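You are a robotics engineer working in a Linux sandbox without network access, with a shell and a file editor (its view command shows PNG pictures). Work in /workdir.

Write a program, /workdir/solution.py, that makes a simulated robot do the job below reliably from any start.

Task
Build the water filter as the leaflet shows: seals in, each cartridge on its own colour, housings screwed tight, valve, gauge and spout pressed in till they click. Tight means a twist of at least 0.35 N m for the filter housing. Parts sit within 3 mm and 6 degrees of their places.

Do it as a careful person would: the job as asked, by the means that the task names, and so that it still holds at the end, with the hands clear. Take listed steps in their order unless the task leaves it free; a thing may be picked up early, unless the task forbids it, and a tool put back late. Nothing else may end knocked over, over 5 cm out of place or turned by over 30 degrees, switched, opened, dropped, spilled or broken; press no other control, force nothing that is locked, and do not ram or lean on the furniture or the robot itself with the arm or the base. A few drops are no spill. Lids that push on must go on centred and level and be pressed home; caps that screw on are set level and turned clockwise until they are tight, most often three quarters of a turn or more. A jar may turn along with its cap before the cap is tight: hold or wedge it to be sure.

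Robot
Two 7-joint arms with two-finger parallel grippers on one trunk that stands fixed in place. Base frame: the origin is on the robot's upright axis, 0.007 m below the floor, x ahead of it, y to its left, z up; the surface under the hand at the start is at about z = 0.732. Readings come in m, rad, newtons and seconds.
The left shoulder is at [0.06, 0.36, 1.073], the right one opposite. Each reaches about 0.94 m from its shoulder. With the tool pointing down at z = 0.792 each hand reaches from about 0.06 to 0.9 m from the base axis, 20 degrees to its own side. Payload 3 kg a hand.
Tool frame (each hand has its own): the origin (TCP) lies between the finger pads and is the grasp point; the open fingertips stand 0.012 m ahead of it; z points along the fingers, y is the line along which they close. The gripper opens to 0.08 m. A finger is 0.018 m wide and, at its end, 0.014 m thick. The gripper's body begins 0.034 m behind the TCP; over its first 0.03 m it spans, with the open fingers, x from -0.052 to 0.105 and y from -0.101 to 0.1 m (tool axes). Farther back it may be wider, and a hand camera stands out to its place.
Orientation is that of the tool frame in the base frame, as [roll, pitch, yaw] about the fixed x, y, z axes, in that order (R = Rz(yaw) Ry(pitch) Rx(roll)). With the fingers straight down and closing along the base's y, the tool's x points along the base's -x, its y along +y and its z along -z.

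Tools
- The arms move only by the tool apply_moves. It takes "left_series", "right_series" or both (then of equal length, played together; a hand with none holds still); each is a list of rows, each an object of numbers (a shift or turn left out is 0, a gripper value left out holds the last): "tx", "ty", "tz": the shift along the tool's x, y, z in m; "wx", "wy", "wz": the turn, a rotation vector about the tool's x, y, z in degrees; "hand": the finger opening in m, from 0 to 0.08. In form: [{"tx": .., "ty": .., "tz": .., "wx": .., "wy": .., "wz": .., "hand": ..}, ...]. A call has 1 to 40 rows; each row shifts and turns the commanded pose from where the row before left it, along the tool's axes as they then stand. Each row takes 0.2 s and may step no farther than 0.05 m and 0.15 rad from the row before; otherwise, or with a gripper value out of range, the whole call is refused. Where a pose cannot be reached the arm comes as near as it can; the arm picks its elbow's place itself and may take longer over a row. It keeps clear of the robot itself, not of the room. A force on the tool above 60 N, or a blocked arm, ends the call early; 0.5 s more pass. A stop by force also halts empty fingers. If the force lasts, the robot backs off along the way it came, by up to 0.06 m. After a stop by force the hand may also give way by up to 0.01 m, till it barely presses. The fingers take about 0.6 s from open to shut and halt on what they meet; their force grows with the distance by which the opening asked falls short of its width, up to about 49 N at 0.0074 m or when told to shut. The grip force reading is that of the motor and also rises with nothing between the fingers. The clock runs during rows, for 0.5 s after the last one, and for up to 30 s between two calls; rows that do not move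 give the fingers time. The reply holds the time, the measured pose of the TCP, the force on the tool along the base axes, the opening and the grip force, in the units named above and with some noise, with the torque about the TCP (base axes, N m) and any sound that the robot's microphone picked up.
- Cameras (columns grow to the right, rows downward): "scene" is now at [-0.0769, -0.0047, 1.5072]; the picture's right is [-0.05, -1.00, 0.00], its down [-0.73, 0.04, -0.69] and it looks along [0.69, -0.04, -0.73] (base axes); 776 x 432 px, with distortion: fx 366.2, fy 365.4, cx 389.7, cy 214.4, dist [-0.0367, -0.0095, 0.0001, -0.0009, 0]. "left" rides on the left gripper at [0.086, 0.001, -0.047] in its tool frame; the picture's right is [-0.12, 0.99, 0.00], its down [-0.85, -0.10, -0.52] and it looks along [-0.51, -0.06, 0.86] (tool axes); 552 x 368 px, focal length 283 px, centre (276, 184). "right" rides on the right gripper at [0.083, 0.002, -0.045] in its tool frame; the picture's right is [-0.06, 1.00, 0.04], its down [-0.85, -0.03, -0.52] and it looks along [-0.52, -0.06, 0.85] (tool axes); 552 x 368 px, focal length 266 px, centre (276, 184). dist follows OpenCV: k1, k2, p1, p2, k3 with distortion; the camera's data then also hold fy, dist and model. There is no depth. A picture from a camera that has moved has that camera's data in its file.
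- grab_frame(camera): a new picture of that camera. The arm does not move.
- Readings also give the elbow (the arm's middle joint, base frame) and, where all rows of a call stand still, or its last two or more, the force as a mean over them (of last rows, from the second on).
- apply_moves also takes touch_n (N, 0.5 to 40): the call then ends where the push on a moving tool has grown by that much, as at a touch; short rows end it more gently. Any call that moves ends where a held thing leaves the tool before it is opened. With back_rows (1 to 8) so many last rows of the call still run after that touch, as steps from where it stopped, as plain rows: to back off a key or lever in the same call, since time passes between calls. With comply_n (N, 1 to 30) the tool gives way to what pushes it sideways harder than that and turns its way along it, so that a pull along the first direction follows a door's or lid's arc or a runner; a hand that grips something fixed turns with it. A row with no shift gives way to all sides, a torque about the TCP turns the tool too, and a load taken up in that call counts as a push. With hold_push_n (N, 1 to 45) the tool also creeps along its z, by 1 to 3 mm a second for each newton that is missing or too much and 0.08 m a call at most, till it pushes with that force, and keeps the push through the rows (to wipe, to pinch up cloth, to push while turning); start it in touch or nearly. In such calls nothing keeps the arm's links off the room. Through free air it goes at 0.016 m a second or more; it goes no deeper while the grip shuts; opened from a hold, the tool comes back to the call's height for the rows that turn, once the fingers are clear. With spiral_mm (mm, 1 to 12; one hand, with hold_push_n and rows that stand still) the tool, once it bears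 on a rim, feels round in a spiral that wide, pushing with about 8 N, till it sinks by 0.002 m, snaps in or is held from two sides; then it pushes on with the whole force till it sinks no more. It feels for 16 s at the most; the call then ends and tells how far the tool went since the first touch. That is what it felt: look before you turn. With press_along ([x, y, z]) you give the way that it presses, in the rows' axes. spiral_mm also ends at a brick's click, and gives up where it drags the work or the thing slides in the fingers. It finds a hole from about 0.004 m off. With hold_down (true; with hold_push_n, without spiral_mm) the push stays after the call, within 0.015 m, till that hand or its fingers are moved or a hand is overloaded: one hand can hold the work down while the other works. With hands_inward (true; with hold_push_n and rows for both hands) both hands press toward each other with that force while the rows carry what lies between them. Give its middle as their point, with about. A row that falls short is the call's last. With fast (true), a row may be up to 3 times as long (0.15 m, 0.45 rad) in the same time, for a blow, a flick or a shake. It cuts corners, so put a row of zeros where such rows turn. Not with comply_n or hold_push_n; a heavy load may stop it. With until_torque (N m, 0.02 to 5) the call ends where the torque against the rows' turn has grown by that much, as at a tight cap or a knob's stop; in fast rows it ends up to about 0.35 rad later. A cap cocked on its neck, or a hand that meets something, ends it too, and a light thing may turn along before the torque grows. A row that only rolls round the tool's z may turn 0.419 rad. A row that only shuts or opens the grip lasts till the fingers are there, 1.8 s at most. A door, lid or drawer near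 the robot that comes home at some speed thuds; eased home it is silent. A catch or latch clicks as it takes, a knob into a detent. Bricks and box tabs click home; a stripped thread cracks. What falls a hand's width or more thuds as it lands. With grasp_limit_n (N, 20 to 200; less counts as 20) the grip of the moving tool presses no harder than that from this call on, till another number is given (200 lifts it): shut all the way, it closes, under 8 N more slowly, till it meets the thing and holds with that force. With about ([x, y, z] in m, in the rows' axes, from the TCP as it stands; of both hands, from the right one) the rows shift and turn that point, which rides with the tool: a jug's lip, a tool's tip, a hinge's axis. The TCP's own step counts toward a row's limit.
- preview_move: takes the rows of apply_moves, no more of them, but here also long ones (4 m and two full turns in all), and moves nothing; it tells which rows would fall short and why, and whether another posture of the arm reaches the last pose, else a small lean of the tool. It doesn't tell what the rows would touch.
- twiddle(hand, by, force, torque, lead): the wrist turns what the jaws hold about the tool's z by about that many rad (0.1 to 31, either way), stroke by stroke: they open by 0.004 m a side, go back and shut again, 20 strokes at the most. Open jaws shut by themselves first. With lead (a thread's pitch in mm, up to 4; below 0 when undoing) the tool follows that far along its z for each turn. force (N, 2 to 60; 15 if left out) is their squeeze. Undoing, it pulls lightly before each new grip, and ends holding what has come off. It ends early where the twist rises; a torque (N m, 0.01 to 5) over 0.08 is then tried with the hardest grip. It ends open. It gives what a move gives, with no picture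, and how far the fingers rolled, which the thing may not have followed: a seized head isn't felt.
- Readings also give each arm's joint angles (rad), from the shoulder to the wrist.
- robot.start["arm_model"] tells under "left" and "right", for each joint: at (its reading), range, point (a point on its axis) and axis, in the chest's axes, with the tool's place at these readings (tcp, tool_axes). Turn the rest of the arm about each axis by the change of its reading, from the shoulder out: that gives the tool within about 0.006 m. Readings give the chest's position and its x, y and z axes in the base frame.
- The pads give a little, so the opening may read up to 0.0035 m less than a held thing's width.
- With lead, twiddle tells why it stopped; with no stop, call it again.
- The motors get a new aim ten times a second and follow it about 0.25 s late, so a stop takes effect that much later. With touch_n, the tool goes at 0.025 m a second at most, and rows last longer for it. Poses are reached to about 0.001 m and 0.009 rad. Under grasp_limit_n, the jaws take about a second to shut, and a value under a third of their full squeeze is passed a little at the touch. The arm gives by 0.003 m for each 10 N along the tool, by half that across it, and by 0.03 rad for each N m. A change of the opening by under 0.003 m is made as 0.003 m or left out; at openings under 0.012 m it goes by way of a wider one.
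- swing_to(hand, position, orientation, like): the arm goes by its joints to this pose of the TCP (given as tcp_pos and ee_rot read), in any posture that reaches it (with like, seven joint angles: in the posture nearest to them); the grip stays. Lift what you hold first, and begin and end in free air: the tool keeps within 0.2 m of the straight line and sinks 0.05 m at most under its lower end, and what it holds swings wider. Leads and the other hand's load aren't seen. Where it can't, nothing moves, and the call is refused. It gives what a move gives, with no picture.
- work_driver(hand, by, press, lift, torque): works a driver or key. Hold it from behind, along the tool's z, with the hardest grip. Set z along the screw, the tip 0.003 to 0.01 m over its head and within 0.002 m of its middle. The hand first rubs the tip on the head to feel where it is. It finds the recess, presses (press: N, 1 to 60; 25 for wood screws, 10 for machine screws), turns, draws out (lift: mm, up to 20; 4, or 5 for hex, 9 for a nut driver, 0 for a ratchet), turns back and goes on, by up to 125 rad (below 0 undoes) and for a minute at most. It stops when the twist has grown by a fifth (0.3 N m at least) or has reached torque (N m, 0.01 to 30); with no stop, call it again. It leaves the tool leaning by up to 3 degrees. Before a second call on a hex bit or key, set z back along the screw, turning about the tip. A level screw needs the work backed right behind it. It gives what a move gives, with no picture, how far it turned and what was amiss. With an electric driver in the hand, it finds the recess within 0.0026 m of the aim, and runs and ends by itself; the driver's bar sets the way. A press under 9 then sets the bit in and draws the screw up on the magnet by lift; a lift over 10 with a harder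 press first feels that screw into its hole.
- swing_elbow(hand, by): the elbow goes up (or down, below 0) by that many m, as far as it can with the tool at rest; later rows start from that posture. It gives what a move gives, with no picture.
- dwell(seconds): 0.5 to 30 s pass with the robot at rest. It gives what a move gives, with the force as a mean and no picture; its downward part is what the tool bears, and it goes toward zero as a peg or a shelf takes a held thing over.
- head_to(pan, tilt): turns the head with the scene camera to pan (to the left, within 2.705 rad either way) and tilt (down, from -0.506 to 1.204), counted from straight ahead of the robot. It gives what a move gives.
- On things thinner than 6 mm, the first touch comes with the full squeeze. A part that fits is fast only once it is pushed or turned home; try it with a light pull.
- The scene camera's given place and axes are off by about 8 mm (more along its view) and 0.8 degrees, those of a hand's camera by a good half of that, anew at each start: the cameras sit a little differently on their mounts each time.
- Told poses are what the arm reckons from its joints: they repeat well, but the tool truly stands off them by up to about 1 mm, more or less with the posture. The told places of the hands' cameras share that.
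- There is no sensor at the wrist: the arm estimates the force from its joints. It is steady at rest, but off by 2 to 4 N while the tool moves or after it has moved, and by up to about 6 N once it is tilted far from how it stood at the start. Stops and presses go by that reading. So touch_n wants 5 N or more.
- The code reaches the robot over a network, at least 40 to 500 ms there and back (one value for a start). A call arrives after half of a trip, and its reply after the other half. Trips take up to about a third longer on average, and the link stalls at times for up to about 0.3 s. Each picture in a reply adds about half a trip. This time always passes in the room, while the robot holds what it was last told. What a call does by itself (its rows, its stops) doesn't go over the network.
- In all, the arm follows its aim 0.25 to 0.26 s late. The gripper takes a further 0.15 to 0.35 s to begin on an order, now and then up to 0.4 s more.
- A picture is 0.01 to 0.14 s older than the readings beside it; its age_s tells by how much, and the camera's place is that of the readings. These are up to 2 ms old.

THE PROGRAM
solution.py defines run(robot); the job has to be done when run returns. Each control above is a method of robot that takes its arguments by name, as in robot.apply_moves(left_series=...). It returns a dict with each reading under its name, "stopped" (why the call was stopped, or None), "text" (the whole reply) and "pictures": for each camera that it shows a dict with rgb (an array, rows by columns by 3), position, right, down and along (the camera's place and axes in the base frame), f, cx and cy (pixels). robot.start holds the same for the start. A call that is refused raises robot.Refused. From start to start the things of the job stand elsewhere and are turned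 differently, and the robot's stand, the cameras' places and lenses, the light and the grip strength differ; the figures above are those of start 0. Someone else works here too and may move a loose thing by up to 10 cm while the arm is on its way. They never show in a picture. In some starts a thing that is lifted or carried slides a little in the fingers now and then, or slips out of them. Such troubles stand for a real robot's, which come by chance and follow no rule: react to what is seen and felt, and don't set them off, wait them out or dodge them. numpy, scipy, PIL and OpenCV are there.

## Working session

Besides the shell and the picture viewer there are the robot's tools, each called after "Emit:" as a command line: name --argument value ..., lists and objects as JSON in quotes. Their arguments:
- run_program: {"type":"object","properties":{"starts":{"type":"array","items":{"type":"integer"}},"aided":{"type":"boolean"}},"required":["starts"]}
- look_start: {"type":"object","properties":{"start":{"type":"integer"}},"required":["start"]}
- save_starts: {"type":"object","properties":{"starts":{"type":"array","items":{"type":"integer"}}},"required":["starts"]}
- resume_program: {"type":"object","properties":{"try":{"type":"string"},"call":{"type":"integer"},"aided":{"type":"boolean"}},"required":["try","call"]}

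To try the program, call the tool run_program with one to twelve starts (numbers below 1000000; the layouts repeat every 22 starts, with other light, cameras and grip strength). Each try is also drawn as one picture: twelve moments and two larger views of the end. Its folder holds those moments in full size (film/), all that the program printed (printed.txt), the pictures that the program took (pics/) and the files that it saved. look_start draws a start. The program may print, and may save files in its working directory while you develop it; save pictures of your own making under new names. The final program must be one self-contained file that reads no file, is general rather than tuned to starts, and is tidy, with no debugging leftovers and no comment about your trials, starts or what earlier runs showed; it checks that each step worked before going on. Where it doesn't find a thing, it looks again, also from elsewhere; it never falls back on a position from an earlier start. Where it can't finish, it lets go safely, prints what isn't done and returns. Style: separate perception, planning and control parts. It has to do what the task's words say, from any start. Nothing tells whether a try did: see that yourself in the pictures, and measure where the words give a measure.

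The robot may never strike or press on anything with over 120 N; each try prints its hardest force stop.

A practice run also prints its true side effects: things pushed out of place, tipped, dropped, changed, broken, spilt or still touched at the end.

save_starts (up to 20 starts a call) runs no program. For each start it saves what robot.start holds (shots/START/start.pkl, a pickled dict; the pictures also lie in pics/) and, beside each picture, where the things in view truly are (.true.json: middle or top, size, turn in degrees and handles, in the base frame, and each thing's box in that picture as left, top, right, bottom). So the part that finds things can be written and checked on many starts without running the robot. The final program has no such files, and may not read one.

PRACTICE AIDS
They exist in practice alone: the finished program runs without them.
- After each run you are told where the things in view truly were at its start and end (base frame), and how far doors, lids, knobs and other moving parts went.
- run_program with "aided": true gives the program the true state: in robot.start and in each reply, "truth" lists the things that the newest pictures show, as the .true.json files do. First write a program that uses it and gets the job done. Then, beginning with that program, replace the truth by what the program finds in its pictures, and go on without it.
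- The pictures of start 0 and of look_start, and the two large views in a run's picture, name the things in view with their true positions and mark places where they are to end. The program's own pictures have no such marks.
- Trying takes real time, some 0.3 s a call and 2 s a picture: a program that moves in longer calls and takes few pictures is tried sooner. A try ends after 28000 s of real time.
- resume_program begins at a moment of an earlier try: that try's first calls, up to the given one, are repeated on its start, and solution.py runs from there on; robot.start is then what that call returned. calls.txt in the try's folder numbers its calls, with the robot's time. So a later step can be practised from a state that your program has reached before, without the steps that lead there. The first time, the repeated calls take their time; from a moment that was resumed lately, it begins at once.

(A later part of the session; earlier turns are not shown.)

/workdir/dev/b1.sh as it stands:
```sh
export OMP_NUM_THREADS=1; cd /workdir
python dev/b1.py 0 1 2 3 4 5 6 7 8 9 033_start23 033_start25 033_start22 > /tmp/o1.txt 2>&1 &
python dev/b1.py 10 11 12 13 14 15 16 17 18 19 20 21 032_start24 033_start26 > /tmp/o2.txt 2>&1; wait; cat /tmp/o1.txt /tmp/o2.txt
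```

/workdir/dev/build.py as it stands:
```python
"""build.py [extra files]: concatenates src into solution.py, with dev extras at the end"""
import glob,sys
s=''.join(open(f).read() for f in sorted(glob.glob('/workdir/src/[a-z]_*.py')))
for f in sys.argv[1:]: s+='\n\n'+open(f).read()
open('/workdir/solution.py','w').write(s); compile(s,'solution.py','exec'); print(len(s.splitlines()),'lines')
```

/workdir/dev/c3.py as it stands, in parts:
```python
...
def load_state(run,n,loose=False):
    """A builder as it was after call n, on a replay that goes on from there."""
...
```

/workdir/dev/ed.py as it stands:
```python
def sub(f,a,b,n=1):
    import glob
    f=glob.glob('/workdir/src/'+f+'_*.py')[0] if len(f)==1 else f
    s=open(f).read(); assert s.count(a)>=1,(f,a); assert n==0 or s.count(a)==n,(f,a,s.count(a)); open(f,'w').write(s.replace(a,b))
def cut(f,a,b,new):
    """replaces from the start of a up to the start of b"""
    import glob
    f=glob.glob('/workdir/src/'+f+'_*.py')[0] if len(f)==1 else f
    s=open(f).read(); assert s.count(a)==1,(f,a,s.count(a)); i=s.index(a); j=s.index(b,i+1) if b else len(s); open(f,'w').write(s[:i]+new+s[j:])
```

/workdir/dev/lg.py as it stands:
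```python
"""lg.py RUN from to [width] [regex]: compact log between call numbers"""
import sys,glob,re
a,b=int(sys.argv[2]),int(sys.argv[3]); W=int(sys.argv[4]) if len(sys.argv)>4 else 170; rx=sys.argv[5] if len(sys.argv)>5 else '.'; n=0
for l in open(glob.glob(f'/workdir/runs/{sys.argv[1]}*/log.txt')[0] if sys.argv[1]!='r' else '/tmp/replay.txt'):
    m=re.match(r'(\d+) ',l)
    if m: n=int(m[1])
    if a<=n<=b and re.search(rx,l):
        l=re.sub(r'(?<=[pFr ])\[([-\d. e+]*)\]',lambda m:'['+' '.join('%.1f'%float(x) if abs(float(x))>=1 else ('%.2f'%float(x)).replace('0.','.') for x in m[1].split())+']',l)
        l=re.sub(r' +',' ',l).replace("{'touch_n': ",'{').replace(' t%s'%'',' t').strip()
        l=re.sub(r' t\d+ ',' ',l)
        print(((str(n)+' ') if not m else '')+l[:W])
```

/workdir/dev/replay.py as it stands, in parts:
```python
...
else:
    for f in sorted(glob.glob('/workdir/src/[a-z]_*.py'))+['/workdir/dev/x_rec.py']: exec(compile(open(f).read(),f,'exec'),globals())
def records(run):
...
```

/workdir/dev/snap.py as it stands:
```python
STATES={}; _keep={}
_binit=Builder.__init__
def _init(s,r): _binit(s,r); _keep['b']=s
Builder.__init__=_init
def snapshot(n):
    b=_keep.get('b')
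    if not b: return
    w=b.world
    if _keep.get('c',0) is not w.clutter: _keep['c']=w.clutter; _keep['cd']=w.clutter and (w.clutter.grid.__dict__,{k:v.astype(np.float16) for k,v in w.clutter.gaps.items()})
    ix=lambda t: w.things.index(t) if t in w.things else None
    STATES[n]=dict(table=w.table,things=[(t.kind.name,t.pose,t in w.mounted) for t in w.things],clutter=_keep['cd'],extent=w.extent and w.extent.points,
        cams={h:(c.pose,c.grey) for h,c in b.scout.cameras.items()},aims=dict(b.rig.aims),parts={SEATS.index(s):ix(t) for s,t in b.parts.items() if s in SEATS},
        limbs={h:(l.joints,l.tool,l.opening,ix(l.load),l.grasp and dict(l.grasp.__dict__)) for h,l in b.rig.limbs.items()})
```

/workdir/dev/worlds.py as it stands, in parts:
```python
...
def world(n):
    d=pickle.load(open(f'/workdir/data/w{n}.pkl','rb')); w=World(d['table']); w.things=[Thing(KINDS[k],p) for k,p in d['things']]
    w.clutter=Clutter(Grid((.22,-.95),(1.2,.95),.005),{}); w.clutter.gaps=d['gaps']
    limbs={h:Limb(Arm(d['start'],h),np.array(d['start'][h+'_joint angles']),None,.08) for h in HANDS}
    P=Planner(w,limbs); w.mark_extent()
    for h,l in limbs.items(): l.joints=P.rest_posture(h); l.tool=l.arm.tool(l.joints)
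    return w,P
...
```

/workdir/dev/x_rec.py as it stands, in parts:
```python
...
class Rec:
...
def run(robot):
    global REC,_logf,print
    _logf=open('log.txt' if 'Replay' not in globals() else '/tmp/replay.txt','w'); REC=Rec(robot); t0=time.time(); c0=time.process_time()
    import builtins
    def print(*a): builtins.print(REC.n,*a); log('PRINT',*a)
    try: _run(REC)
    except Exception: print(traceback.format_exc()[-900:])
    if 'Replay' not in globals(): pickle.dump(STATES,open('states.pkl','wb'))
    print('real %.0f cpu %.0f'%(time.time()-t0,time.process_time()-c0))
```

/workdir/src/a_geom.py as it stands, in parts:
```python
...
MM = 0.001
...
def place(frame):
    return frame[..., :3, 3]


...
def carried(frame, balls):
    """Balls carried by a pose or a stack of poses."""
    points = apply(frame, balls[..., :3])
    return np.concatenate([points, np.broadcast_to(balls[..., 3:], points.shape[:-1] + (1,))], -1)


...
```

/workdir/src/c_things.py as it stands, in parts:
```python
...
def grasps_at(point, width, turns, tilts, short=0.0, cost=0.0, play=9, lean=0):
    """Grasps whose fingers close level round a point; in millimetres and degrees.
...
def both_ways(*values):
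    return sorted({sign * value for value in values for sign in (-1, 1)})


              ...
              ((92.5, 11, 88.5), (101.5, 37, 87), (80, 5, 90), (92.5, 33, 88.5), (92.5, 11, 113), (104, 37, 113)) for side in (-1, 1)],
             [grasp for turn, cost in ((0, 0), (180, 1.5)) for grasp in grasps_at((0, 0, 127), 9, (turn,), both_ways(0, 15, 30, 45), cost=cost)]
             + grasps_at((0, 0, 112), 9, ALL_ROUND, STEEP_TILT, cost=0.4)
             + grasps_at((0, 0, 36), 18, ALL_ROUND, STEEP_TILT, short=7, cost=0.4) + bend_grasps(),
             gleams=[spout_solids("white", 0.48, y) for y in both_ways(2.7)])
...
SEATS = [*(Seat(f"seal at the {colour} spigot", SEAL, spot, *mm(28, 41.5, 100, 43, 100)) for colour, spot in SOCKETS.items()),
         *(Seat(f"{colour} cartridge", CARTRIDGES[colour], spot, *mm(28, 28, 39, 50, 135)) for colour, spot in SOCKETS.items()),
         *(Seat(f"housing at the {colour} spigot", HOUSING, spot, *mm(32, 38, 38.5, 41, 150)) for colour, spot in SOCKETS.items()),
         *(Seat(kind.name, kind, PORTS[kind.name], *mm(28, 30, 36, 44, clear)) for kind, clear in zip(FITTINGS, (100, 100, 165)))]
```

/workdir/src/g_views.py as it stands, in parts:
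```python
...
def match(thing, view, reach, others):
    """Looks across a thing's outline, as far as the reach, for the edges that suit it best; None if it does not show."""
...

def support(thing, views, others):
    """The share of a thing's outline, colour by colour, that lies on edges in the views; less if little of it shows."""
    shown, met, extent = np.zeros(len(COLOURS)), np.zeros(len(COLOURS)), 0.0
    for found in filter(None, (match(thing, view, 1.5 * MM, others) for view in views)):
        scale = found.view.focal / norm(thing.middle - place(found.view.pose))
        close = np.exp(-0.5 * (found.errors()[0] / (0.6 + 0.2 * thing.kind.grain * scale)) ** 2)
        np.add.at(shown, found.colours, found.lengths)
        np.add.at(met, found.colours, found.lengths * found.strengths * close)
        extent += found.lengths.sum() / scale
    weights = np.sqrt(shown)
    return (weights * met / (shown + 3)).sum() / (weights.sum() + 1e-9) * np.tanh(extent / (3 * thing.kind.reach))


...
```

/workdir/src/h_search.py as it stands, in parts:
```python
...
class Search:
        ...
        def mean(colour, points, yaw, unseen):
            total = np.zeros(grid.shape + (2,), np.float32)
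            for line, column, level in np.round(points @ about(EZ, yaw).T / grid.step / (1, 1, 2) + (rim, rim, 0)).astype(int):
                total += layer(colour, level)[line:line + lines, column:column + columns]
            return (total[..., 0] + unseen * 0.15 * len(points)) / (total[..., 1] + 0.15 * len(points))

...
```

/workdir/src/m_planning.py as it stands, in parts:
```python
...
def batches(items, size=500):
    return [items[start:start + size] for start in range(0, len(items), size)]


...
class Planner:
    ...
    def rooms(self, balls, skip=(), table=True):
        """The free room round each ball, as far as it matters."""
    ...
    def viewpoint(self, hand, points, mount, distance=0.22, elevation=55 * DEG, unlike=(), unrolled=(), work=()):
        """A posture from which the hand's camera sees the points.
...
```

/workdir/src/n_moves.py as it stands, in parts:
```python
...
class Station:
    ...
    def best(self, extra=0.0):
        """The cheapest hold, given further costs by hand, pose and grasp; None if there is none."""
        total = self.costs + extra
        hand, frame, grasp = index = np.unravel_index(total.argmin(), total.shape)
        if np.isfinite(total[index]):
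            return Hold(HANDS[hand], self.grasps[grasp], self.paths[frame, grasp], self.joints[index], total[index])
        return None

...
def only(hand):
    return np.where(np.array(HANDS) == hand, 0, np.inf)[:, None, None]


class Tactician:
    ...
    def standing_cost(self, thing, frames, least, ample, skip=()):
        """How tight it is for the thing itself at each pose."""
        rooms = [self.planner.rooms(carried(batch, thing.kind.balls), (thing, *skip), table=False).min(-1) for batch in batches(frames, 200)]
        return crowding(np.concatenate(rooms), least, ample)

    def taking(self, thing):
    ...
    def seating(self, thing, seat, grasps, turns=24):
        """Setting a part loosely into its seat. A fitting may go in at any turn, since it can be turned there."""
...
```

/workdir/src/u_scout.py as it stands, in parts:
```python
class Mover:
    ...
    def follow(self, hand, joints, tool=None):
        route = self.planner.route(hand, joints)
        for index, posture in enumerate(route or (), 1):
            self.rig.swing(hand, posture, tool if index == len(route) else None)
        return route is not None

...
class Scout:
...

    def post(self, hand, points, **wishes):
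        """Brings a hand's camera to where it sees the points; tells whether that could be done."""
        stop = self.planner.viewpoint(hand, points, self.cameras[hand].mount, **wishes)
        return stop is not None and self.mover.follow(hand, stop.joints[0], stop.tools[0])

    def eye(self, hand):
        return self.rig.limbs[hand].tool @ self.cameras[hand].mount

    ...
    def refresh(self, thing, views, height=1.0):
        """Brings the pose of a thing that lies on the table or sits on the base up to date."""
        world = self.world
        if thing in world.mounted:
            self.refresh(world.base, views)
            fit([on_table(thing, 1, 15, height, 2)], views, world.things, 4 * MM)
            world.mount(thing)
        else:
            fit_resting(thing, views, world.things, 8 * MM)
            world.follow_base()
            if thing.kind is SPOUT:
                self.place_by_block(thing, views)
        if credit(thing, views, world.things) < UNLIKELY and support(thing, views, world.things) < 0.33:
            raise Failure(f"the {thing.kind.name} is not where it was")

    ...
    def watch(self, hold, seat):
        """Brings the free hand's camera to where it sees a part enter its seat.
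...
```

```bash
cd /workdir/dev && cat > t1.py <<'E'
exec(open('/workdir/dev/c3.py').read())
b=load_state('041_start3',151); limb=b.rig.limbs['right']; seat=SEATS[-1]
hold=b.tactician.seating(limb.load,seat,[limb.grasp]).best(only('right'))
vp=b.planner.viewpoint; rt=b.planner.route
def v(*a,**k):
    r=vp(*a,**k); print('viewpoint',r and (r.cost,r.joints,place(r.tools[0]))); return r
b.planner.viewpoint=v
b.mover.follow=lambda hand,j,t: (print('route',rt(hand,j)),False)[1]
for i in range(3): print(b.scout.watch(hold,seat))
print(b.rig.limbs['left'].joints,place(b.rig.limbs['left'].tool))
E
OMP_NUM_THREADS=1 python t1.py
```

```text
viewpoint (np.float64(2.662278278638397), array([[ 0.27,  0.22,  0.86,  2.43, -1.98,  0.61, -2.85]]), array([ 0.31, -0.11,  0.91]))
route [array([-0.12, -0.37,  0.21,  2.83, -1.09,  0.97, -2.44]), array([-0.  ,  0.12,  0.98,  2.74, -2.01,  0.65, -3.06]), array([ 0.27,  0.22,  0.86,  2.43, -1.98,  0.61, -2.85])]
None
viewpoint (np.float64(2.662278278638397), array([[ 0.27,  0.22,  0.86,  2.43, -1.98,  0.61, -2.85]]), array([ 0.31, -0.11,  0.91]))
route None
None
viewpoint (np.float64(2.662278278638397), array([[ 0.27,  0.22,  0.86,  2.43, -1.98,  0.61, -2.85]]), array([ 0.31, -0.11,  0.91]))
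route [array([-0.08, -0.37,  0.22,  2.76, -1.16,  1.27, -1.64]), array([ 0.12,  0.  ,  0.69,  2.71, -2.27,  0.15, -3.19]), array([ 0.27,  0.22,  0.86,  2.43, -1.98,  0.61, -2.85])]
None
[-0.04 -0.98 -0.33  2.56 -0.27  1.53 -1.42] [0.3  0.5  1.17]
```

```bash
cd /workdir && cat > /tmp/e.py <<'E'
exec(open('/workdir/dev/ed.py').read())
cut('u','    def post(self','    def eye(self','''    def post(self, hand, points, unlike=(), **wishes):
        """Brings a hand's camera to where it sees the points; tells whether that could be done."""
        mount = self.cameras[hand].mount
        for _ in range(3):
            stop = self.planner.viewpoint(hand, points, mount, unlike=unlike, **wishes)
            if stop is None or self.mover.follow(hand, stop.joints[0], stop.tools[0]):
                return stop is not None
            unlike = [*unlike, place(stop.tools[0] @ mount) - np.mean(points, axis=0)]
        return False

''')
sub('u','''        self.refresh(world.base, views)
        unknowns = [in_hand''','''        if in_view(world.base, views, world.things):
            self.refresh(world.base, views)
        unknowns = [in_hand''')
sub('g','''def support(thing, views, others):''','''def in_view(thing, views, others):
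    """Tells whether enough of a thing's outline should show in the views to judge by."""
    return sum(len(found.points) for found in filter(None, (match(thing, view, MM, others) for view in views))) > 15


def support(thing, views, others):''')
sub('c','''             [grasp for turn, cost in ((0, 0), (180, 1.5)) for grasp in grasps_at((0, 0, 127), 9, (turn,), both_ways(0, 15, 30, 45), cost=cost)]
''','''             [grasp for turn, cost in ((0, 0), (180, 1.5)) for grasp in
              grasps_at((0, 0, 127), 9, (turn,), both_ways(0, 15, 30, 45), cost=cost)]
''')
sub('n','''        rooms = [self.planner.rooms(carried(batch, thing.kind.balls), (thing, *skip), table=False).min(-1) for batch in batches(frames, 200)]
''','''        rooms = [self.planner.rooms(carried(batch, thing.kind.balls), (thing, *skip), table=False).min(-1)
                 for batch in batches(frames, 200)]
''')
E
python /tmp/e.py && cat dev/ed.py && sed -n '/def post(self/,/def survey/p' src/u_scout.py && python dev/lint.py; bash dev/b1.sh 2>&1 | cut -c1-170
```

```text
def sub(f,a,b,n=1):
    import glob
    f=glob.glob('/workdir/src/'+f+'_*.py')[0] if len(f)==1 else f
    s=open(f).read(); assert s.count(a)>=1,(f,a); assert n==0 or s.count(a)==n,(f,a,s.count(a)); open(f,'w').write(s.replace(a,b))
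def cut(f,a,b,new):
    """replaces from the start of a up to the start of b"""
    import glob
    f=glob.glob('/workdir/src/'+f+'_*.py')[0] if len(f)==1 else f
    s=open(f).read(); assert s.count(a)==1,(f,a,s.count(a)); i=s.index(a); j=s.index(b,i+1) if b else len(s); open(f,'w').write(s[:i]+new+s[j:])
    def post(self, hand, points, unlike=(), **wishes):
        """Brings a hand's camera to where it sees the points; tells whether that could be done."""
        mount = self.cameras[hand].mount
        for _ in range(3):
            stop = self.planner.viewpoint(hand, points, mount, unlike=unlike, **wishes)
            if stop is None or self.mover.follow(hand, stop.joints[0], stop.tools[0]):
                return stop is not None
            unlike = [*unlike, place(stop.tools[0] @ mount) - np.mean(points, axis=0)]
        return False

    def eye(self, hand):
        return self.rig.limbs[hand].tool @ self.cameras[hand].mount

    def survey(self, scatter=0.0):
undefined top x
undefined top grasp
undefined top port
undefined top colour
undefined top height
undefined top side
undefined top tilt
undefined top roll
undefined top turn
undefined top cost
undefined top y
unused local local_contour eye
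unused local ball_grid ys
unused local ball_grid zs
unused local ball_grid radius
unused local __init__ forearm
unused local grasps_at width
unused local grasps_at short
unused local grasps_at cost
unused local grasps_at play
unused local grasps_at centre
unused local distance points
unused local all_of kinds
unused local forget thing
unused local outline step
unused local fit slope
unused local table_colour points
unused local leaflet_probes up
unused local genexpr side
unused local distance height
unused local distance cells
unused local via_postures line
unused local rest_posture side
unused local __init__ leaving
unused local standing_cost thing
unused local standing_cost skip
unused local overreach frames
unused local overreach shoulders
unused local line step
unused local circle_base points
unused local make_reachable kinds
arity 435 self.limits.mean(1)
arity 1906 self.standing_cost(base, ways[:, 2:], 6 * MM, 30 * MM, self.world.mounted).mean(1)
arity 1855 self.standing_cost(thing, moved, pressed, 5 * MM).mean(1)
arity 908 self.balanced.mean(-1)
arity 1197 green.reshape(marks.shape[:-1]).mean(-1)
arity 1369 balls[:, 3].mean()
arity 1391 kind.mark.balls()[:, :3].mean(0)
arity 1856 aside.mean(1)
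[]
0 t15 2 black 0.90
1 t19 2 black 0.67
2 t19 2 black 0.69; housi 0.24; spout 0.22
3 t18 2 black 0.79; spout 0.21
4 t19 2 black 0.66; gauge 0.22
5 t17 2 black 0.80; spout 0.14
6 t18 2 black 0.77; MISSING housing; spout 0.14
7 t19 2 black 0.86
8 t19 2 black 0.82
9 t21 2 black 0.75; spout 0.20
033_start23 t30 2 black 0.73; spout 0.22
033_start25 t29 2 black 0.75; spout 0.25
033_start22 t28 2 black 0.82; spout 0.19
10 t16 2 black 0.77; spout 0.16
11 t20 2 black 0.61; spout 0.22
12 t22 2 black 0.64; spout 0.18
13 t22 2 black 0.83; housi 0.22; rest WRONG 13 0.65
14 t18 2 white 0.23; black 0.53
15 t18 2 black 0.75
16 t17 2 black 0.76
17 t19 1 black 0.80; spout 0.23
18 t25 2 black 0.61; housi 0.24; housi 0.21; gauge 0.19; spout 0.12
19 t20 2 black 0.61; spout 0.23
20 t20 1 black 0.81
21 t17 2 black 0.82; housi 0.22
032_start24 t30 2 black 0.76
033_start26 t33 2 black 0.78; spout 0.16
```

```bash
cd /workdir && python - <<'E'
exec(open('/workdir/dev/ed.py').read())
sub('/workdir/dev/x_rec.py',"print('real %.0f cpu %.0f'%(time.time()-t0,time.process_time()-c0))","import resource; print('real %.0f cpu %.0f mem %.0f'%(time.time()-t0,time.process_time()-c0,resource.getrusage(resource.RUSAGE_SELF).ru_maxrss/1e3))")
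E
python dev/build.py dev/x_rec.py; cp -r src data/src_042; df -h /workdir | tail -1; du -sh runs; free -m | head -2
```

```text
2880 lines
/dev/vda        252G  6.0G   76G   8% /
4.3G	runs
               total        used        free      shared  buff/cache   available
Mem:            3984         344        3409          13         463        3639
```

Emit:
run_program --starts '[78,81,83,85,87,72,79,82]' --aided true

```text
start 78: the program ran to its end; ended at 1313 s after 730 calls; force stops 0; side effects: none; picture: runs/042_start78/film.png
truly, at the start (base frame, m): filter base middle [0.449, -0.042, 0.759], turned -93.0 degrees; red seal middle [0.801, 0.113, 0.75], turned -12.0 degrees; white sediment cartridge middle [0.604, 0.183, 0.784], turned -81.0 degrees; red seal middle [0.762, 0.03, 0.75], turned -13.0 degrees; black carbon cartridge middle [0.771, -0.267, 0.784], turned -88.0 degrees; red seal middle [0.725, -0.038, 0.75], turned 144.0 degrees; orange mineral cartridge middle [0.67, 0.09, 0.784], turned 166.0 degrees; filter housing middle [0.49, -0.325, 0.762], turned -129.0 degrees; filter housing middle [0.672, -0.233, 0.762], turned -170.0 degrees; filter housing middle [0.718, 0.19, 0.798], turned -176.0 degrees; inlet valve middle [0.659, -0.095, 0.741], turned -103.0 degrees; pressure gauge middle [0.557, -0.272, 0.746], turned -140.0 degrees; swan neck spout middle [0.735, -0.445, 0.816], turned -90.0 degrees; cardamom cup middle [0.574, 0.275, 0.751], turned 44.0 degrees; chilli cup middle [0.733, 0.275, 0.751], turned -10.0 degrees; mustard seed cup middle [0.608, 0.391, 0.751], turned -73.0 degrees
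truly, at the end (base frame, m): filter base middle [0.448, -0.042, 0.759], turned -93.0 degrees; red seal middle [0.465, -0.129, 0.764], turned 108.0 degrees; white sediment cartridge middle [0.476, 0.043, 0.812], turned -94.0 degrees; red seal middle [0.471, -0.043, 0.764], turned -157.0 degrees; black carbon cartridge middle [0.471, -0.042, 0.812], turned -56.0 degrees; orange mineral cartridge middle [0.466, -0.128, 0.812], turned 132.0 degrees; filter housing middle [0.47, -0.043, 0.83], turned -60.0 degrees; filter housing middle [0.475, 0.043, 0.83], turned -81.0 degrees; filter housing middle [0.465, -0.129, 0.83], turned 144.0 degrees; inlet valve middle [0.412, 0.083, 0.788], turned -94.0 degrees; pressure gauge middle [0.407, 0.004, 0.784], turned -93.0 degrees; swan neck spout middle [0.396, -0.182, 0.84], turned -93.0 degrees
116 seal at the orange spigot: the seal slipped out of the fingers
730 The water filter is built.
730 real 1838 cpu 248 mem 659

start 81: the program ran to its end; ended at 1950 s after 791 calls; force stops 0; side effects: none; picture: runs/042_start81/film.png
truly, at the start (base frame, m): filter base middle [0.543, 0.058, 0.754], turned 18.0 degrees; red seal middle [0.742, 0.064, 0.745], turned -33.0 degrees; white sediment cartridge middle [0.586, 0.277, 0.779], turned -166.0 degrees; red seal middle [0.745, -0.012, 0.745], turned -165.0 degrees; black carbon cartridge middle [0.561, 0.192, 0.779], turned 76.0 degrees; red seal middle [0.744, -0.105, 0.745], turned -167.0 degrees; orange mineral cartridge middle [0.686, 0.246, 0.779], turned -83.0 degrees; filter housing middle [0.595, -0.102, 0.757], turned 99.0 degrees; filter housing middle [0.461, -0.284, 0.757], turned 48.0 degrees; filter housing middle [0.739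, -0.196, 0.757], turned 73.0 degrees; inlet valve middle [0.681, -0.364, 0.737], turned 41.0 degrees; pressure gauge middle [0.568, -0.202, 0.742], turned -44.0 degrees; swan neck spout middle [0.767, -0.318, 0.812], turned -93.0 degrees; fittings block middle [0.698, -0.284, 0.74], turned -93.0 degrees; seal rest middle [0.744, -0.018, 0.736], turned -89.0 degrees; cardamom cup middle [0.54, 0.336, 0.746], turned -1.0 degrees
truly, at the end (base frame, m): filter base middle [0.542, 0.057, 0.754], turned 18.0 degrees; red seal middle [0.535, 0.078, 0.759], turned -56.0 degrees; white sediment cartridge middle [0.454, 0.052, 0.807], turned 163.0 degrees; red seal middle [0.453, 0.052, 0.759], turned -89.0 degrees; black carbon cartridge middle [0.535, 0.078, 0.807], turned 65.0 degrees; red seal middle [0.617, 0.105, 0.759], turned -90.0 degrees; orange mineral cartridge middle [0.617, 0.104, 0.807], turned -93.0 degrees; filter housing middle [0.453, 0.052, 0.825], turned -175.0 degrees; filter housing middle [0.617, 0.105, 0.825], turned -153.0 degrees; filter housing middle [0.535, 0.078, 0.825], turned -154.0 degrees; inlet valve middle [0.438, -0.022, 0.783], turned 16.0 degrees; pressure gauge middle [0.514, 0.002, 0.779], turned 18.0 degrees; swan neck spout middle [0.691, 0.059, 0.835], turned 18.0 degrees
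198 orange cartridge: the orange cartridge slipped out of the fingers
486 valve: the valve is not where it was
579 valve: the valve slipped out of the fingers
631 valve: no valve can be taken as it lies
791 The water filter is built.
791 real 2708 cpu 500 mem 660

start 83: the program ran to its end; ended at 1724 s after 888 calls; force stops 0; side effects: none; picture: runs/042_start83/film.png
truly, at the start (base frame, m): filter base middle [0.681, 0.189, 0.752], turned -84.0 degrees; red seal middle [0.786, 0.301, 0.743], turned 29.0 degrees; white sediment cartridge middle [0.825, 0.477, 0.777], turned 7.0 degrees; red seal middle [0.795, 0.223, 0.743], turned 166.0 degrees; black carbon cartridge middle [0.437, 0.286, 0.777], turned -145.0 degrees; red seal middle [0.798, 0.135, 0.743], turned -9.0 degrees; orange mineral cartridge middle [0.616, 0.382, 0.777], turned 32.0 degrees; filter housing middle [0.626, -0.044, 0.755], turned 58.0 degrees; filter housing middle [0.493, 0.114, 0.755], turned 157.0 degrees; filter housing middle [0.503, -0.059, 0.755], turned 18.0 degrees; inlet valve middle [0.863, -0.227, 0.735], turned 55.0 degrees; pressure gauge middle [0.789, -0.002, 0.74], turned -56.0 degrees; swan neck spout middle [0.905, -0.093, 0.81], turned -69.0 degrees; cardamom cup middle [0.564, 0.46, 0.744], turned 24.0 degrees; mustard seed cup middle [0.532, 0.549, 0.744], turned -90.0 degrees; dried ginger cup middle [0.406, 0.589, 0.744], turned 93.0 degrees
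truly, at the end (base frame, m): filter base middle [0.657, 0.191, 0.752], turned -101.0 degrees; red seal middle [0.697, 0.271, 0.757], turned -46.0 degrees; white sediment cartridge middle [0.695, 0.271, 0.805], turned -29.0 degrees; red seal middle [0.679, 0.187, 0.757], turned 79.0 degrees; black carbon cartridge middle [0.679, 0.187, 0.805], turned 4.0 degrees; orange mineral cartridge middle [0.662, 0.103, 0.805], turned -9.0 degrees; filter housing middle [0.662, 0.103, 0.823], turned 171.0 degrees; filter housing middle [0.696, 0.271, 0.823], turned -43.0 degrees; filter housing middle [0.679, 0.187, 0.823], turned 128.0 degrees; inlet valve middle [0.634, 0.32, 0.781], turned -67.0 degrees; pressure gauge middle [0.789, -0.002, 0.74], turned -56.0 degrees; swan neck spout middle [0.905, -0.093, 0.81], turned -69.0 degrees
510 valve: the fingers met something on their way to the valve
564 valve: the fingers met something on their way to the valve
619 valve: the fingers met something on their way to the valve
674 valve: the fingers met something on their way to the valve
725 valve: the fingers met something on their way to the valve
778 valve: the fingers met something on their way to the valve
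831 valve: the fingers met something on their way to the valve
884 valve: the fingers met something on their way to the valve
884 Stopped: the valve could not be fitted.
888 Not done: valve, gauge, spout.
888 real 2696 cpu 760 mem 660

start 85: the program ran to its end; ended at 1780 s after 819 calls; force stops 0; side effects: none; picture: runs/042_start85/film.png
truly, at the start (base frame, m): filter base middle [0.758, -0.08, 0.744], turned 118.0 degrees; red seal middle [0.617, -0.175, 0.735], turned 22.0 degrees; white sediment cartridge middle [0.764, -0.267, 0.769], turned 164.0 degrees; red seal middle [0.602, -0.101, 0.735], turned 7.0 degrees; black carbon cartridge middle [0.878, 0.036, 0.769], turned 151.0 degrees; red seal middle [0.583, -0.01, 0.735], turned -153.0 degrees; orange mineral cartridge middle [0.68, -0.3, 0.769], turned -179.0 degrees; filter housing middle [0.688, 0.13, 0.747], turned 107.0 degrees; filter housing middle [0.927, 0.124, 0.747], turned -92.0 degrees; filter housing middle [0.527, 0.352, 0.747], turned 106.0 degrees; inlet valve middle [0.862, 0.224, 0.727], turned -120.0 degrees; pressure gauge middle [0.559, 0.105, 0.736], turned -154.0 degrees; swan neck spout middle [0.547, 0.245, 0.802], turned 95.0 degrees; fittings block middle [0.62, 0.22, 0.73], turned 95.0 degrees; leaflet middle [0.465, -0.153, 0.852], turned 99.0 degrees; turmeric cup middle [0.686, -0.423, 0.736], turned 88.0 degrees
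truly, at the end (base frame, m): filter base middle [0.811, -0.105, 0.744], turned -99.0 degrees; white sediment cartridge middle [0.846, -0.024, 0.797], turned -46.0 degrees; black carbon cartridge middle [0.833, -0.108, 0.797], turned -87.0 degrees; orange mineral cartridge middle [0.819, -0.194, 0.797], turned -11.0 degrees; filter housing middle [0.819, -0.193, 0.815], turned -166.0 degrees; filter housing middle [0.833, -0.109, 0.815], turned 108.0 degrees; filter housing middle [0.847, -0.024, 0.815], turned -167.0 degrees; inlet valve middle [0.862, 0.224, 0.727], turned -120.0 degrees; pressure gauge middle [0.559, 0.105, 0.736], turned -154.0 degrees; swan neck spout middle [0.547, 0.245, 0.802], turned 95.0 degrees; kitchen towel middle [0.334, -0.802, 0.855], its own corners [[0.261, -0.908, 0.855], [0.435, -0.877, 0.855], [0.405, -0.702, 0.855], [0.231, -0.733, 0.855]], 100% lying open
201 white cartridge: the white cartridge slipped out of the fingers
543 valve: no hand can turn the housing
588 valve: no hand can turn the housing
626 valve: no hand can turn the housing
664 valve: no hand can turn the housing
703 valve: no hand can turn the housing
742 valve: no hand can turn the housing
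780 valve: no hand can turn the housing
818 valve: no hand can turn the housing
818 Stopped: the valve could not be fitted.
819 Not done: valve, gauge, spout.
819 real 2534 cpu 562 mem 669

start 87: the program ran to its end; ended at 1154 s after 629 calls; force stops 0; side effects: none; picture: runs/042_start87/film.png
truly, at the start (base frame, m): filter base middle [0.429, 0.058, 0.75], turned 79.0 degrees; red seal middle [0.747, 0.113, 0.741], turned 165.0 degrees; white sediment cartridge middle [0.659, 0.273, 0.775], turned 3.0 degrees; red seal middle [0.748, 0.031, 0.741], turned 17.0 degrees; black carbon cartridge middle [0.536, 0.274, 0.775], turned -173.0 degrees; red seal middle [0.74, -0.055, 0.741], turned -167.0 degrees; orange mineral cartridge middle [0.756, 0.233, 0.775], turned 49.0 degrees; filter housing middle [0.603, 0.144, 0.753], turned -155.0 degrees; filter housing middle [0.391, -0.2, 0.753], turned -55.0 degrees; filter housing middle [0.59, 0.025, 0.753], turned 41.0 degrees; inlet valve middle [0.505, -0.336, 0.732], turned -67.0 degrees; pressure gauge middle [0.548, -0.171, 0.737], turned -173.0 degrees; swan neck spout middle [0.774, -0.233, 0.807], turned -112.0 degrees; cardamom cup middle [0.555, 0.348, 0.742], turned 55.0 degrees; chilli cup middle [0.683, 0.398, 0.742], turned -12.0 degrees; turmeric cup middle [0.76, 0.373, 0.742], turned -153.0 degrees
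truly, at the end (base frame, m): filter base middle [0.42, 0.059, 0.75], turned 77.0 degrees; white sediment cartridge middle [0.38, -0.021, 0.803], turned -44.0 degrees; red seal middle [0.38, -0.02, 0.755], turned -83.0 degrees; black carbon cartridge middle [0.398, 0.064, 0.803], turned 130.0 degrees; red seal middle [0.419, 0.147, 0.755], turned 34.0 degrees; orange mineral cartridge middle [0.418, 0.148, 0.803], turned -114.0 degrees; filter housing middle [0.38, -0.02, 0.821], turned -139.0 degrees; filter housing middle [0.399, 0.064, 0.821], turned -94.0 degrees; filter housing middle [0.418, 0.147, 0.821], turned -98.0 degrees; inlet valve middle [0.436, -0.071, 0.779], turned 77.0 degrees; pressure gauge middle [0.454, 0.007, 0.775], turned 78.0 degrees; swan neck spout middle [0.495, 0.188, 0.831], turned 77.0 degrees
629 The water filter is built.
629 real 1783 cpu 196 mem 659

start 72: the program ran to its end; ended at 1405 s after 688 calls; force stops 0; side effects: none; picture: runs/042_start72/film.png
truly, at the start (base frame, m): filter base middle [0.626, -0.111, 0.743], turned -108.0 degrees; red seal middle [0.776, -0.044, 0.734], turned -35.0 degrees; white sediment cartridge middle [0.697, 0.056, 0.768], turned 111.0 degrees; red seal middle [0.747, -0.122, 0.734], turned -28.0 degrees; black carbon cartridge middle [0.44, 0.007, 0.768], turned -37.0 degrees; red seal middle [0.716, -0.204, 0.734], turned 145.0 degrees; orange mineral cartridge middle [0.554, 0.138, 0.768], turned -153.0 degrees; filter housing middle [0.393, -0.31, 0.746], turned -90.0 degrees; filter housing middle [0.455, -0.171, 0.746], turned 5.0 degrees; filter housing middle [0.583, -0.555, 0.746], turned -104.0 degrees; inlet valve middle [0.658, -0.316,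 0.726], turned -94.0 degrees; pressure gauge middle [0.562, -0.318, 0.731], turned -73.0 degrees; swan neck spout middle [0.745, -0.441, 0.801], turned -94.0 degrees; cardamom cup middle [0.673, 0.175, 0.735], turned -42.0 degrees; fittings block middle [0.677, -0.406, 0.729], turned -94.0 degrees; chilli cup middle [0.789, 0.17, 0.735], turned -82.0 degrees
truly, at the end (base frame, m): filter base middle [0.633, -0.102, 0.743], turned -113.0 degrees; red seal middle [0.621, -0.189, 0.748], turned 51.0 degrees; white sediment cartridge middle [0.687, -0.031, 0.796], turned 104.0 degrees; black carbon cartridge middle [0.653, -0.111, 0.796], turned -65.0 degrees; red seal middle [0.655, -0.11, 0.748], turned 175.0 degrees; orange mineral cartridge middle [0.621, -0.19, 0.796], turned 164.0 degrees; filter housing middle [0.654, -0.11, 0.814], turned 56.0 degrees; filter housing middle [0.621, -0.189, 0.814], turned -124.0 degrees; filter housing middle [0.687, -0.031, 0.814], turned 11.0 degrees; inlet valve middle [0.64, 0.028, 0.772], turned -115.0 degrees; pressure gauge middle [0.609, -0.045, 0.768], turned -113.0 degrees; swan neck spout middle [0.538, -0.217, 0.824], turned -112.0 degrees
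688 The water filter is built.
688 real 1992 cpu 201 mem 658

start 79: the program ran to its end; ended at 2296 s after 966 calls; force stops 4, the hardest at 180 N; side effects: masala seed was pushed out of place; masala chart was pushed out of place; masala cumin was pushed out of place; masala leaflet was pushed out of place; masala turmeric was pushed out of place; masala salt was pushed out of place; picture: runs/042_start79/film.png
truly, at the start (base frame, m): filter base middle [0.788, -0.051, 0.758], turned 121.0 degrees; red seal middle [0.702, -0.176, 0.749], turned 32.0 degrees; white sediment cartridge middle [0.92, 0.098, 0.783], turned 178.0 degrees; red seal middle [0.658, -0.099, 0.749], turned -119.0 degrees; black carbon cartridge middle [0.944, -0.161, 0.783], turned -109.0 degrees; red seal middle [0.624, -0.02, 0.749], turned -168.0 degrees; orange mineral cartridge middle [0.737, -0.262, 0.783], turned 31.0 degrees; filter housing middle [0.895, 0.184, 0.762], turned 78.0 degrees; filter housing middle [0.695, 0.108, 0.762], turned 120.0 degrees; filter housing middle [0.581, 0.076, 0.797], turned 16.0 degrees; inlet valve middle [0.658, 0.325, 0.741], turned -145.0 degrees; pressure gauge middle [0.764, 0.277, 0.75], turned 105.0 degrees; swan neck spout middle [0.571, 0.249, 0.816], turned 94.0 degrees; leaflet middle [0.541, -0.245, 0.866], turned 106.0 degrees; fittings block middle [0.643, 0.222, 0.744], turned 94.0 degrees; seal rest middle [0.66, -0.098, 0.74], turned 117.0 degrees
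truly, at the end (base frame, m): filter base middle [0.789, -0.103, 0.758], turned 114.0 degrees; red seal middle [0.804, -0.191, 0.763], turned -23.0 degrees; white sediment cartridge middle [0.92, 0.098, 0.783], turned 178.0 degrees; black carbon cartridge middle [0.769, -0.113, 0.811], turned -6.0 degrees; red seal middle [0.734, -0.034, 0.763], turned -30.0 degrees; orange mineral cartridge middle [0.737, -0.262, 0.783], turned 31.0 degrees; filter housing middle [0.895, 0.184, 0.762], turned 78.0 degrees; filter housing middle [0.695, 0.108, 0.762], turned 120.0 degrees; filter housing middle [0.581, 0.076, 0.797], turned 16.0 degrees; inlet valve middle [0.658, 0.325, 0.741], turned -145.0 degrees; pressure gauge middle [0.764, 0.277, 0.75], turned 105.0 degrees; swan neck spout middle [0.571, 0.249, 0.816], turned 94.0 degrees
55 seal at the black spigot: the fingers met something on their way to the seal
254 seal at the orange spigot: no seal can be taken as it lies
317 seal at the orange spigot: the seal has slid too far in the fingers
407 black cartridge: the fingers met something on their way to the black cartridge
441 black cartridge: the right arm was stopped on its way: stopped (right hand): the force on the tool passed its limit at 180 N (the readings are from after the stop); the commanded pose is now the measured one
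476 black cartridge: the base is not where it should be
552 white cartridge: no white cartridge can be taken as it lies
636 white cartridge: no white cartridge can be seen
671 white cartridge: the base is not where it should be
728 white cartridge: the right arm was stopped on its way: stopped (right hand): the force on the tool passed its limit at 79 N (the readings are from after the stop); the commanded pose is now the measured one
787 white cartridge: no white cartridge can be taken as it lies
863 white cartridge: no white cartridge can be seen
897 white cartridge: the base is not where it should be
965 white cartridge: the right arm was stopped on its way: stopped (right hand): the force on the tool passed its limit at 179 N (the readings are from after the stop); the commanded pose is now the measured one
965 Stopped: the white cartridge could not be fitted.
966 Not done: white cartridge, orange cartridge, housing at the black spigot, housing at the white spigot, housing at the orange spigot, valve, gauge, spout.
966 real 2870 cpu 896 mem 713

start 82: the program ran to its end; ended at 1471 s after 762 calls; force stops 0; side effects: none; picture: runs/042_start82/film.png
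truly, at the start (base frame, m): filter base middle [0.785, -0.292, 0.743], turned 3.0 degrees; red seal middle [0.606, -0.341, 0.734], turned 6.0 degrees; white sediment cartridge middle [0.803, -0.423, 0.768], turned -172.0 degrees; red seal middle [0.581, -0.268, 0.734], turned -129.0 degrees; black carbon cartridge middle [0.518, -0.341, 0.768], turned -94.0 degrees; red seal middle [0.553, -0.184, 0.734], turned 37.0 degrees; orange mineral cartridge middle [0.666, -0.406, 0.768], turned -137.0 degrees; filter housing middle [0.844, 0.034, 0.746], turned -136.0 degrees; filter housing middle [0.693, -0.025, 0.746], turned 40.0 degrees; filter housing middle [0.313, 0.122, 0.746], turned 171.0 degrees; inlet valve middle [0.737, 0.213, 0.725], turned -114.0 degrees; pressure gauge middle [0.699, -0.15, 0.735], turned 17.0 degrees; swan neck spout middle [0.514, 0.112, 0.8], turned 108.0 degrees; leaflet middle [0.353, -0.193, 0.85], turned 92.0 degrees; turmeric cup middle [0.557, -0.471, 0.735], turned 81.0 degrees; seal rest middle [0.579, -0.264, 0.725], turned 110.0 degrees
truly, at the end (base frame, m): filter base middle [0.77, -0.257, 0.743], turned 38.0 degrees; red seal middle [0.824, -0.187, 0.748], turned 153.0 degrees; white sediment cartridge middle [0.689, -0.293, 0.796], turned -164.0 degrees; black carbon cartridge middle [0.756, -0.24, 0.796], turned -75.0 degrees; red seal middle [0.756, -0.24, 0.748], turned -20.0 degrees; orange mineral cartridge middle [0.825, -0.187, 0.796], turned -119.0 degrees; filter housing middle [0.824, -0.187, 0.814], turned 21.0 degrees; filter housing middle [0.688, -0.293, 0.814], turned 167.0 degrees; filter housing middle [0.756, -0.24, 0.814], turned 166.0 degrees; inlet valve middle [0.7, -0.367, 0.772], turned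 38.0 degrees; pressure gauge middle [0.763, -0.318, 0.768], turned 38.0 degrees; swan neck spout middle [0.909, -0.204, 0.824], turned 38.0 degrees; leaflet middle [0.371, -0.743, 0.85], turned 92.0 degrees
762 The water filter is built.
762 real 2094 cpu 228 mem 659
```

```bash
cd /workdir && python dev/lg.py 042_start79 1 480 200 'PRINT|=====|in_seat|relocate|pick|left the|heard|stroke|found|cams|table|passed' | cut -c1-200 | head -120
```

```text
31 cams ['[-0.2 -0.95 0.33] r[.10 .13 .29]', '[-6.95 1.81 -0.32] r[-.20 -.14 -.19]'] table 0.7349 TE [3.0 -6.6 -1.1] yaw 121.0 tilt 0
31 cams ['[ 0.87 -1.06 0.52] r[.20 .15 .37]', '[-5.51 0.67 -0.86] r[-.26 -.15 -.12]'] table 0.7355 TE [2.2 -5.4 -1.7] yaw 121.0 tilt 0
31 cams ['[0. 0. 0.] r[.00 .00 .00]', '[-1.01 0.84 0.05] r[.00 -.14 -.04]'] table 0.7377 TE [130.4 631.5 -4.0] yaw 121.0 tilt 0
31 cams ['[-1.12 -2.58 0.47] r[.20 -.07 .02]', '[ 0.98 -0.61 -0.38] r[.02 .06 -.03]'] table 0.7418 TE [58.1 -48.7 -8.1] yaw 121.0 tilt 0
31 cams ['[-0.55 -1.06 0.53] r[.08 .18 .30]', '[-7.5 1.79 -0.54] r[-.20 -.09 -.20]'] table 0.7350 TE [3.1 -6.7 -1.2] yaw 121.0 tilt 0
31 found leaflet 0.21 [541.4 -238.1 867.1]
31 found leaflet 0.21 [541.4 -238.1 867.1]
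31 found block 0.30 [640.0 213.9 742.5]
31 found seal 0.46 [698.4 -169.1 751.0]
31 found seal 0.35 [655.0 -91.5 751.0]
31 found seal 0.30 [620.2 -12.8 751.0]
31 found rest 0.46 [656.9 -90.2 742.0]
31 found housing 0.26 [697.6 117.6 763.7]
31 found housing 0.08 [584.9 67.8 792.6]
31 found housing 0.22 [896.7 189.8 763.7]
31 found housing 0.08 [584.9 67.8 792.6]
31 found housing 0.18 [586.0 68.8 805.4]
31 found housing 0.08 [584.9 67.8 792.6]
31 found black cartridge 0.78 [940.9 -154.5 785.0]
31 found white cartridge 0.39 [916.6 104.8 785.0]
31 found orange cartridge 0.49 [733.8 -254.2 785.0]
31 found valve 0.17 [664.9 318.4 744.0]
31 found valve 0.15 [657.2 314.1 752.6]
31 found gauge 0.18 [762.0 285.6 752.0]
31 found gauge 0.17 [1035.0 -608.3 755.4]
31 found spout 0.11 [573.5 245.1 816.7]
31 found leaflet 0.21 [541.4 -238.1 867.1]
31 found leaflet 0.21 [541.4 -238.1 867.1]
46 cams ['[ 2.02 -3.22 1.62] r[.04 .05 .33]', '[-5.02 -0.39 2.8 ] r[-.33 -.14 -.14]'] table 0.7323 TE [1.5 -4.5 1.4] yaw 121.0 tilt 0
46 table 0.7323 -> 0.7323
46 cams ['[ 2.27 -3.32 1.6 ] r[.04 .03 .33]', '[-4.84 -0.7 2.85] r[-.36 -.15 -.14]'] table 0.7323 TE [1.4 -4.4 1.4] yaw 121.0 tilt 0
46 found leaflet 0.23 [540.1 -239.7 864.5]
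46 found leaflet 0.23 [540.1 -239.7 864.5]
46 found block 0.29 [641.5 216.2 739.8]
46 found block 0.32 [640.0 227.8 739.8]
46 found seal 0.31 [621.7 -14.8 748.3]
46 found seal 0.31 [621.7 -14.8 748.3]
46 found seal 0.23 [700.1 -171.2 748.3]
46 found seal 0.22 [656.6 -93.7 748.3]
46 found seal 0.22 [656.6 -93.7 748.3]
46 found seal 0.22 [656.6 -93.7 748.3]
46 found rest 0.31 [660.8 -94.1 739.3]
46 found rest 0.31 [660.9 -94.1 739.3]
46 found housing 0.21 [700.0 114.8 761.0]
46 found housing 0.21 [700.0 114.8 761.0]
46 found housing 0.07 [584.2 70.8 789.9]
46 found housing 0.16 [583.0 81.3 802.7]
46 found housing 0.17 [583.1 81.2 802.7]
46 found housing 0.07 [584.2 70.8 789.9]
46 found housing 0.12 [898.1 187.3 761.0]
46 found housing 0.12 [898.1 187.3 761.0]
46 found housing 0.01 [943.0 178.4 789.9]
46 found black cartridge 0.45 [942.7 -156.9 782.3]
46 found black cartridge 0.45 [942.7 -156.9 782.3]
46 found white cartridge 0.15 [918.6 102.9 782.3]
46 found white cartridge 0.15 [918.6 102.9 782.3]
46 found white cartridge 0.22 [639.6 -292.1 751.8]
46 found orange cartridge 0.50 [734.9 -256.9 782.3]
46 found orange cartridge 0.50 [734.9 -256.8 782.3]
46 found valve 0.16 [664.3 319.9 741.3]
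46 found valve 0.19 [660.6 318.9 741.3]
46 found valve 0.14 [654.5 318.2 749.9]
46 found gauge 0.18 [763.9 284.0 749.3]
46 found gauge 0.18 [763.9 283.9 749.3]
46 found gauge 0.16 [1035.3 -610.4 752.8]
46 found spout 0.12 [572.4 246.4 814.0]
46 found spout 0.13 [572.8 247.9 814.0]
46 found leaflet 0.24 [540.1 -239.7 864.5]
46 found leaflet 0.24 [540.1 -239.7 864.5]
46 ===== seal at the black spigot
46 pick [None, None]
46 pick ['right tilt 0 w6 cost 1.8', None]
55 PRINT seal at the black spigot: the fingers met something on their way to the seal
93 found leaflet 0.27 [541.3 -242.6 864.5]
93 found leaflet 0.27 [541.3 -242.6 864.5]
93 found block 0.35 [641.2 227.2 739.8]
93 found block 0.35 [641.1 227.2 739.8]
93 found seal 0.16 [620.2 -18.8 748.3]
93 found seal 0.20 [625.7 -24.8 748.3]
93 found seal 0.16 [701.1 -171.3 748.3]
93 found seal 0.20 [660.1 -103.5 748.3]
93 found seal 0.16 [701.1 -171.3 748.3]
93 found seal 0.16 [701.1 -171.3 748.3]
93 found rest 0.29 [657.9 -92.9 739.3]
93 found rest 0.29 [658.0 -92.9 739.3]
93 found housing 0.18 [581.9 78.4 802.7]
93 found housing 0.17 [581.8 78.1 802.7]
93 found housing 0.06 [585.0 76.5 789.9]
93 found housing 0.12 [700.5 105.5 761.0]
93 found housing 0.09 [898.8 187.6 761.0]
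93 found housing 0.03 [751.6 167.5 789.9]
93 found housing 0.12 [700.5 105.5 761.0]
93 found housing 0.09 [898.8 187.6 761.0]
93 found housing 0.03 [751.6 167.5 789.9]
93 found black cartridge 0.35 [942.7 -164.2 782.3]
93 found black cartridge 0.35 [942.7 -164.2 782.3]
93 found white cartridge 0.18 [919.2 102.9 782.3]
93 found white cartridge 0.14 [920.5 93.0 782.3]
93 found white cartridge 0.22 [570.5 -74.1 751.8]
93 found orange cartridge 0.30 [735.9 -256.2 782.3]
93 found orange cartridge 0.30 [735.9 -256.2 782.3]
93 found valve 0.17 [657.5 320.1 741.3]
93 found valve 0.18 [658.1 330.3 741.3]
93 found valve 0.15 [650.2 324.6 749.9]
93 found gauge 0.16 [764.1 283.4 749.3]
93 found gauge 0.16 [764.1 283.5 749.3]
93 found gauge 0.14 [764.5 -552.6 752.8]
93 found spout 0.13 [573.2 246.5 814.0]
93 found spout 0.16 [571.1 249.9 814.0]
93 found leaflet 0.27 [541.3 -242.6 864.5]
93 found leaflet 0.27 [541.3 -242.6 864.5]
93 in_seat 0.00 [-1.2 21.9 33.4] r[-1.0 -1.4 .12] TE [-107.5 -39.1 -27.7] yaw 117.0 tilt 0
101 found seal 0.16 [621.5 -24.7 748.3]
101 found seal 0.25 [628.2 -18.9 748.3]
101 relocate seal moved [2.5 5.9 .00] 0.0deg TE [-4.2 -1.1 .70] yaw -168.0 tilt 0
108 found seal 0.27 [660.0 -103.3 748.3]
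108 found seal 0.27 [660.0 -103.3 748.3]
108 relocate seal moved [-.17 .23 .00] 0.0deg TE [-.97 4.3 .70] yaw -119.0 tilt 0
115 found seal 0.13 [701.3 -171.9 748.3]
115 found seal 0.29 [706.4 -178.4 748.3]
```

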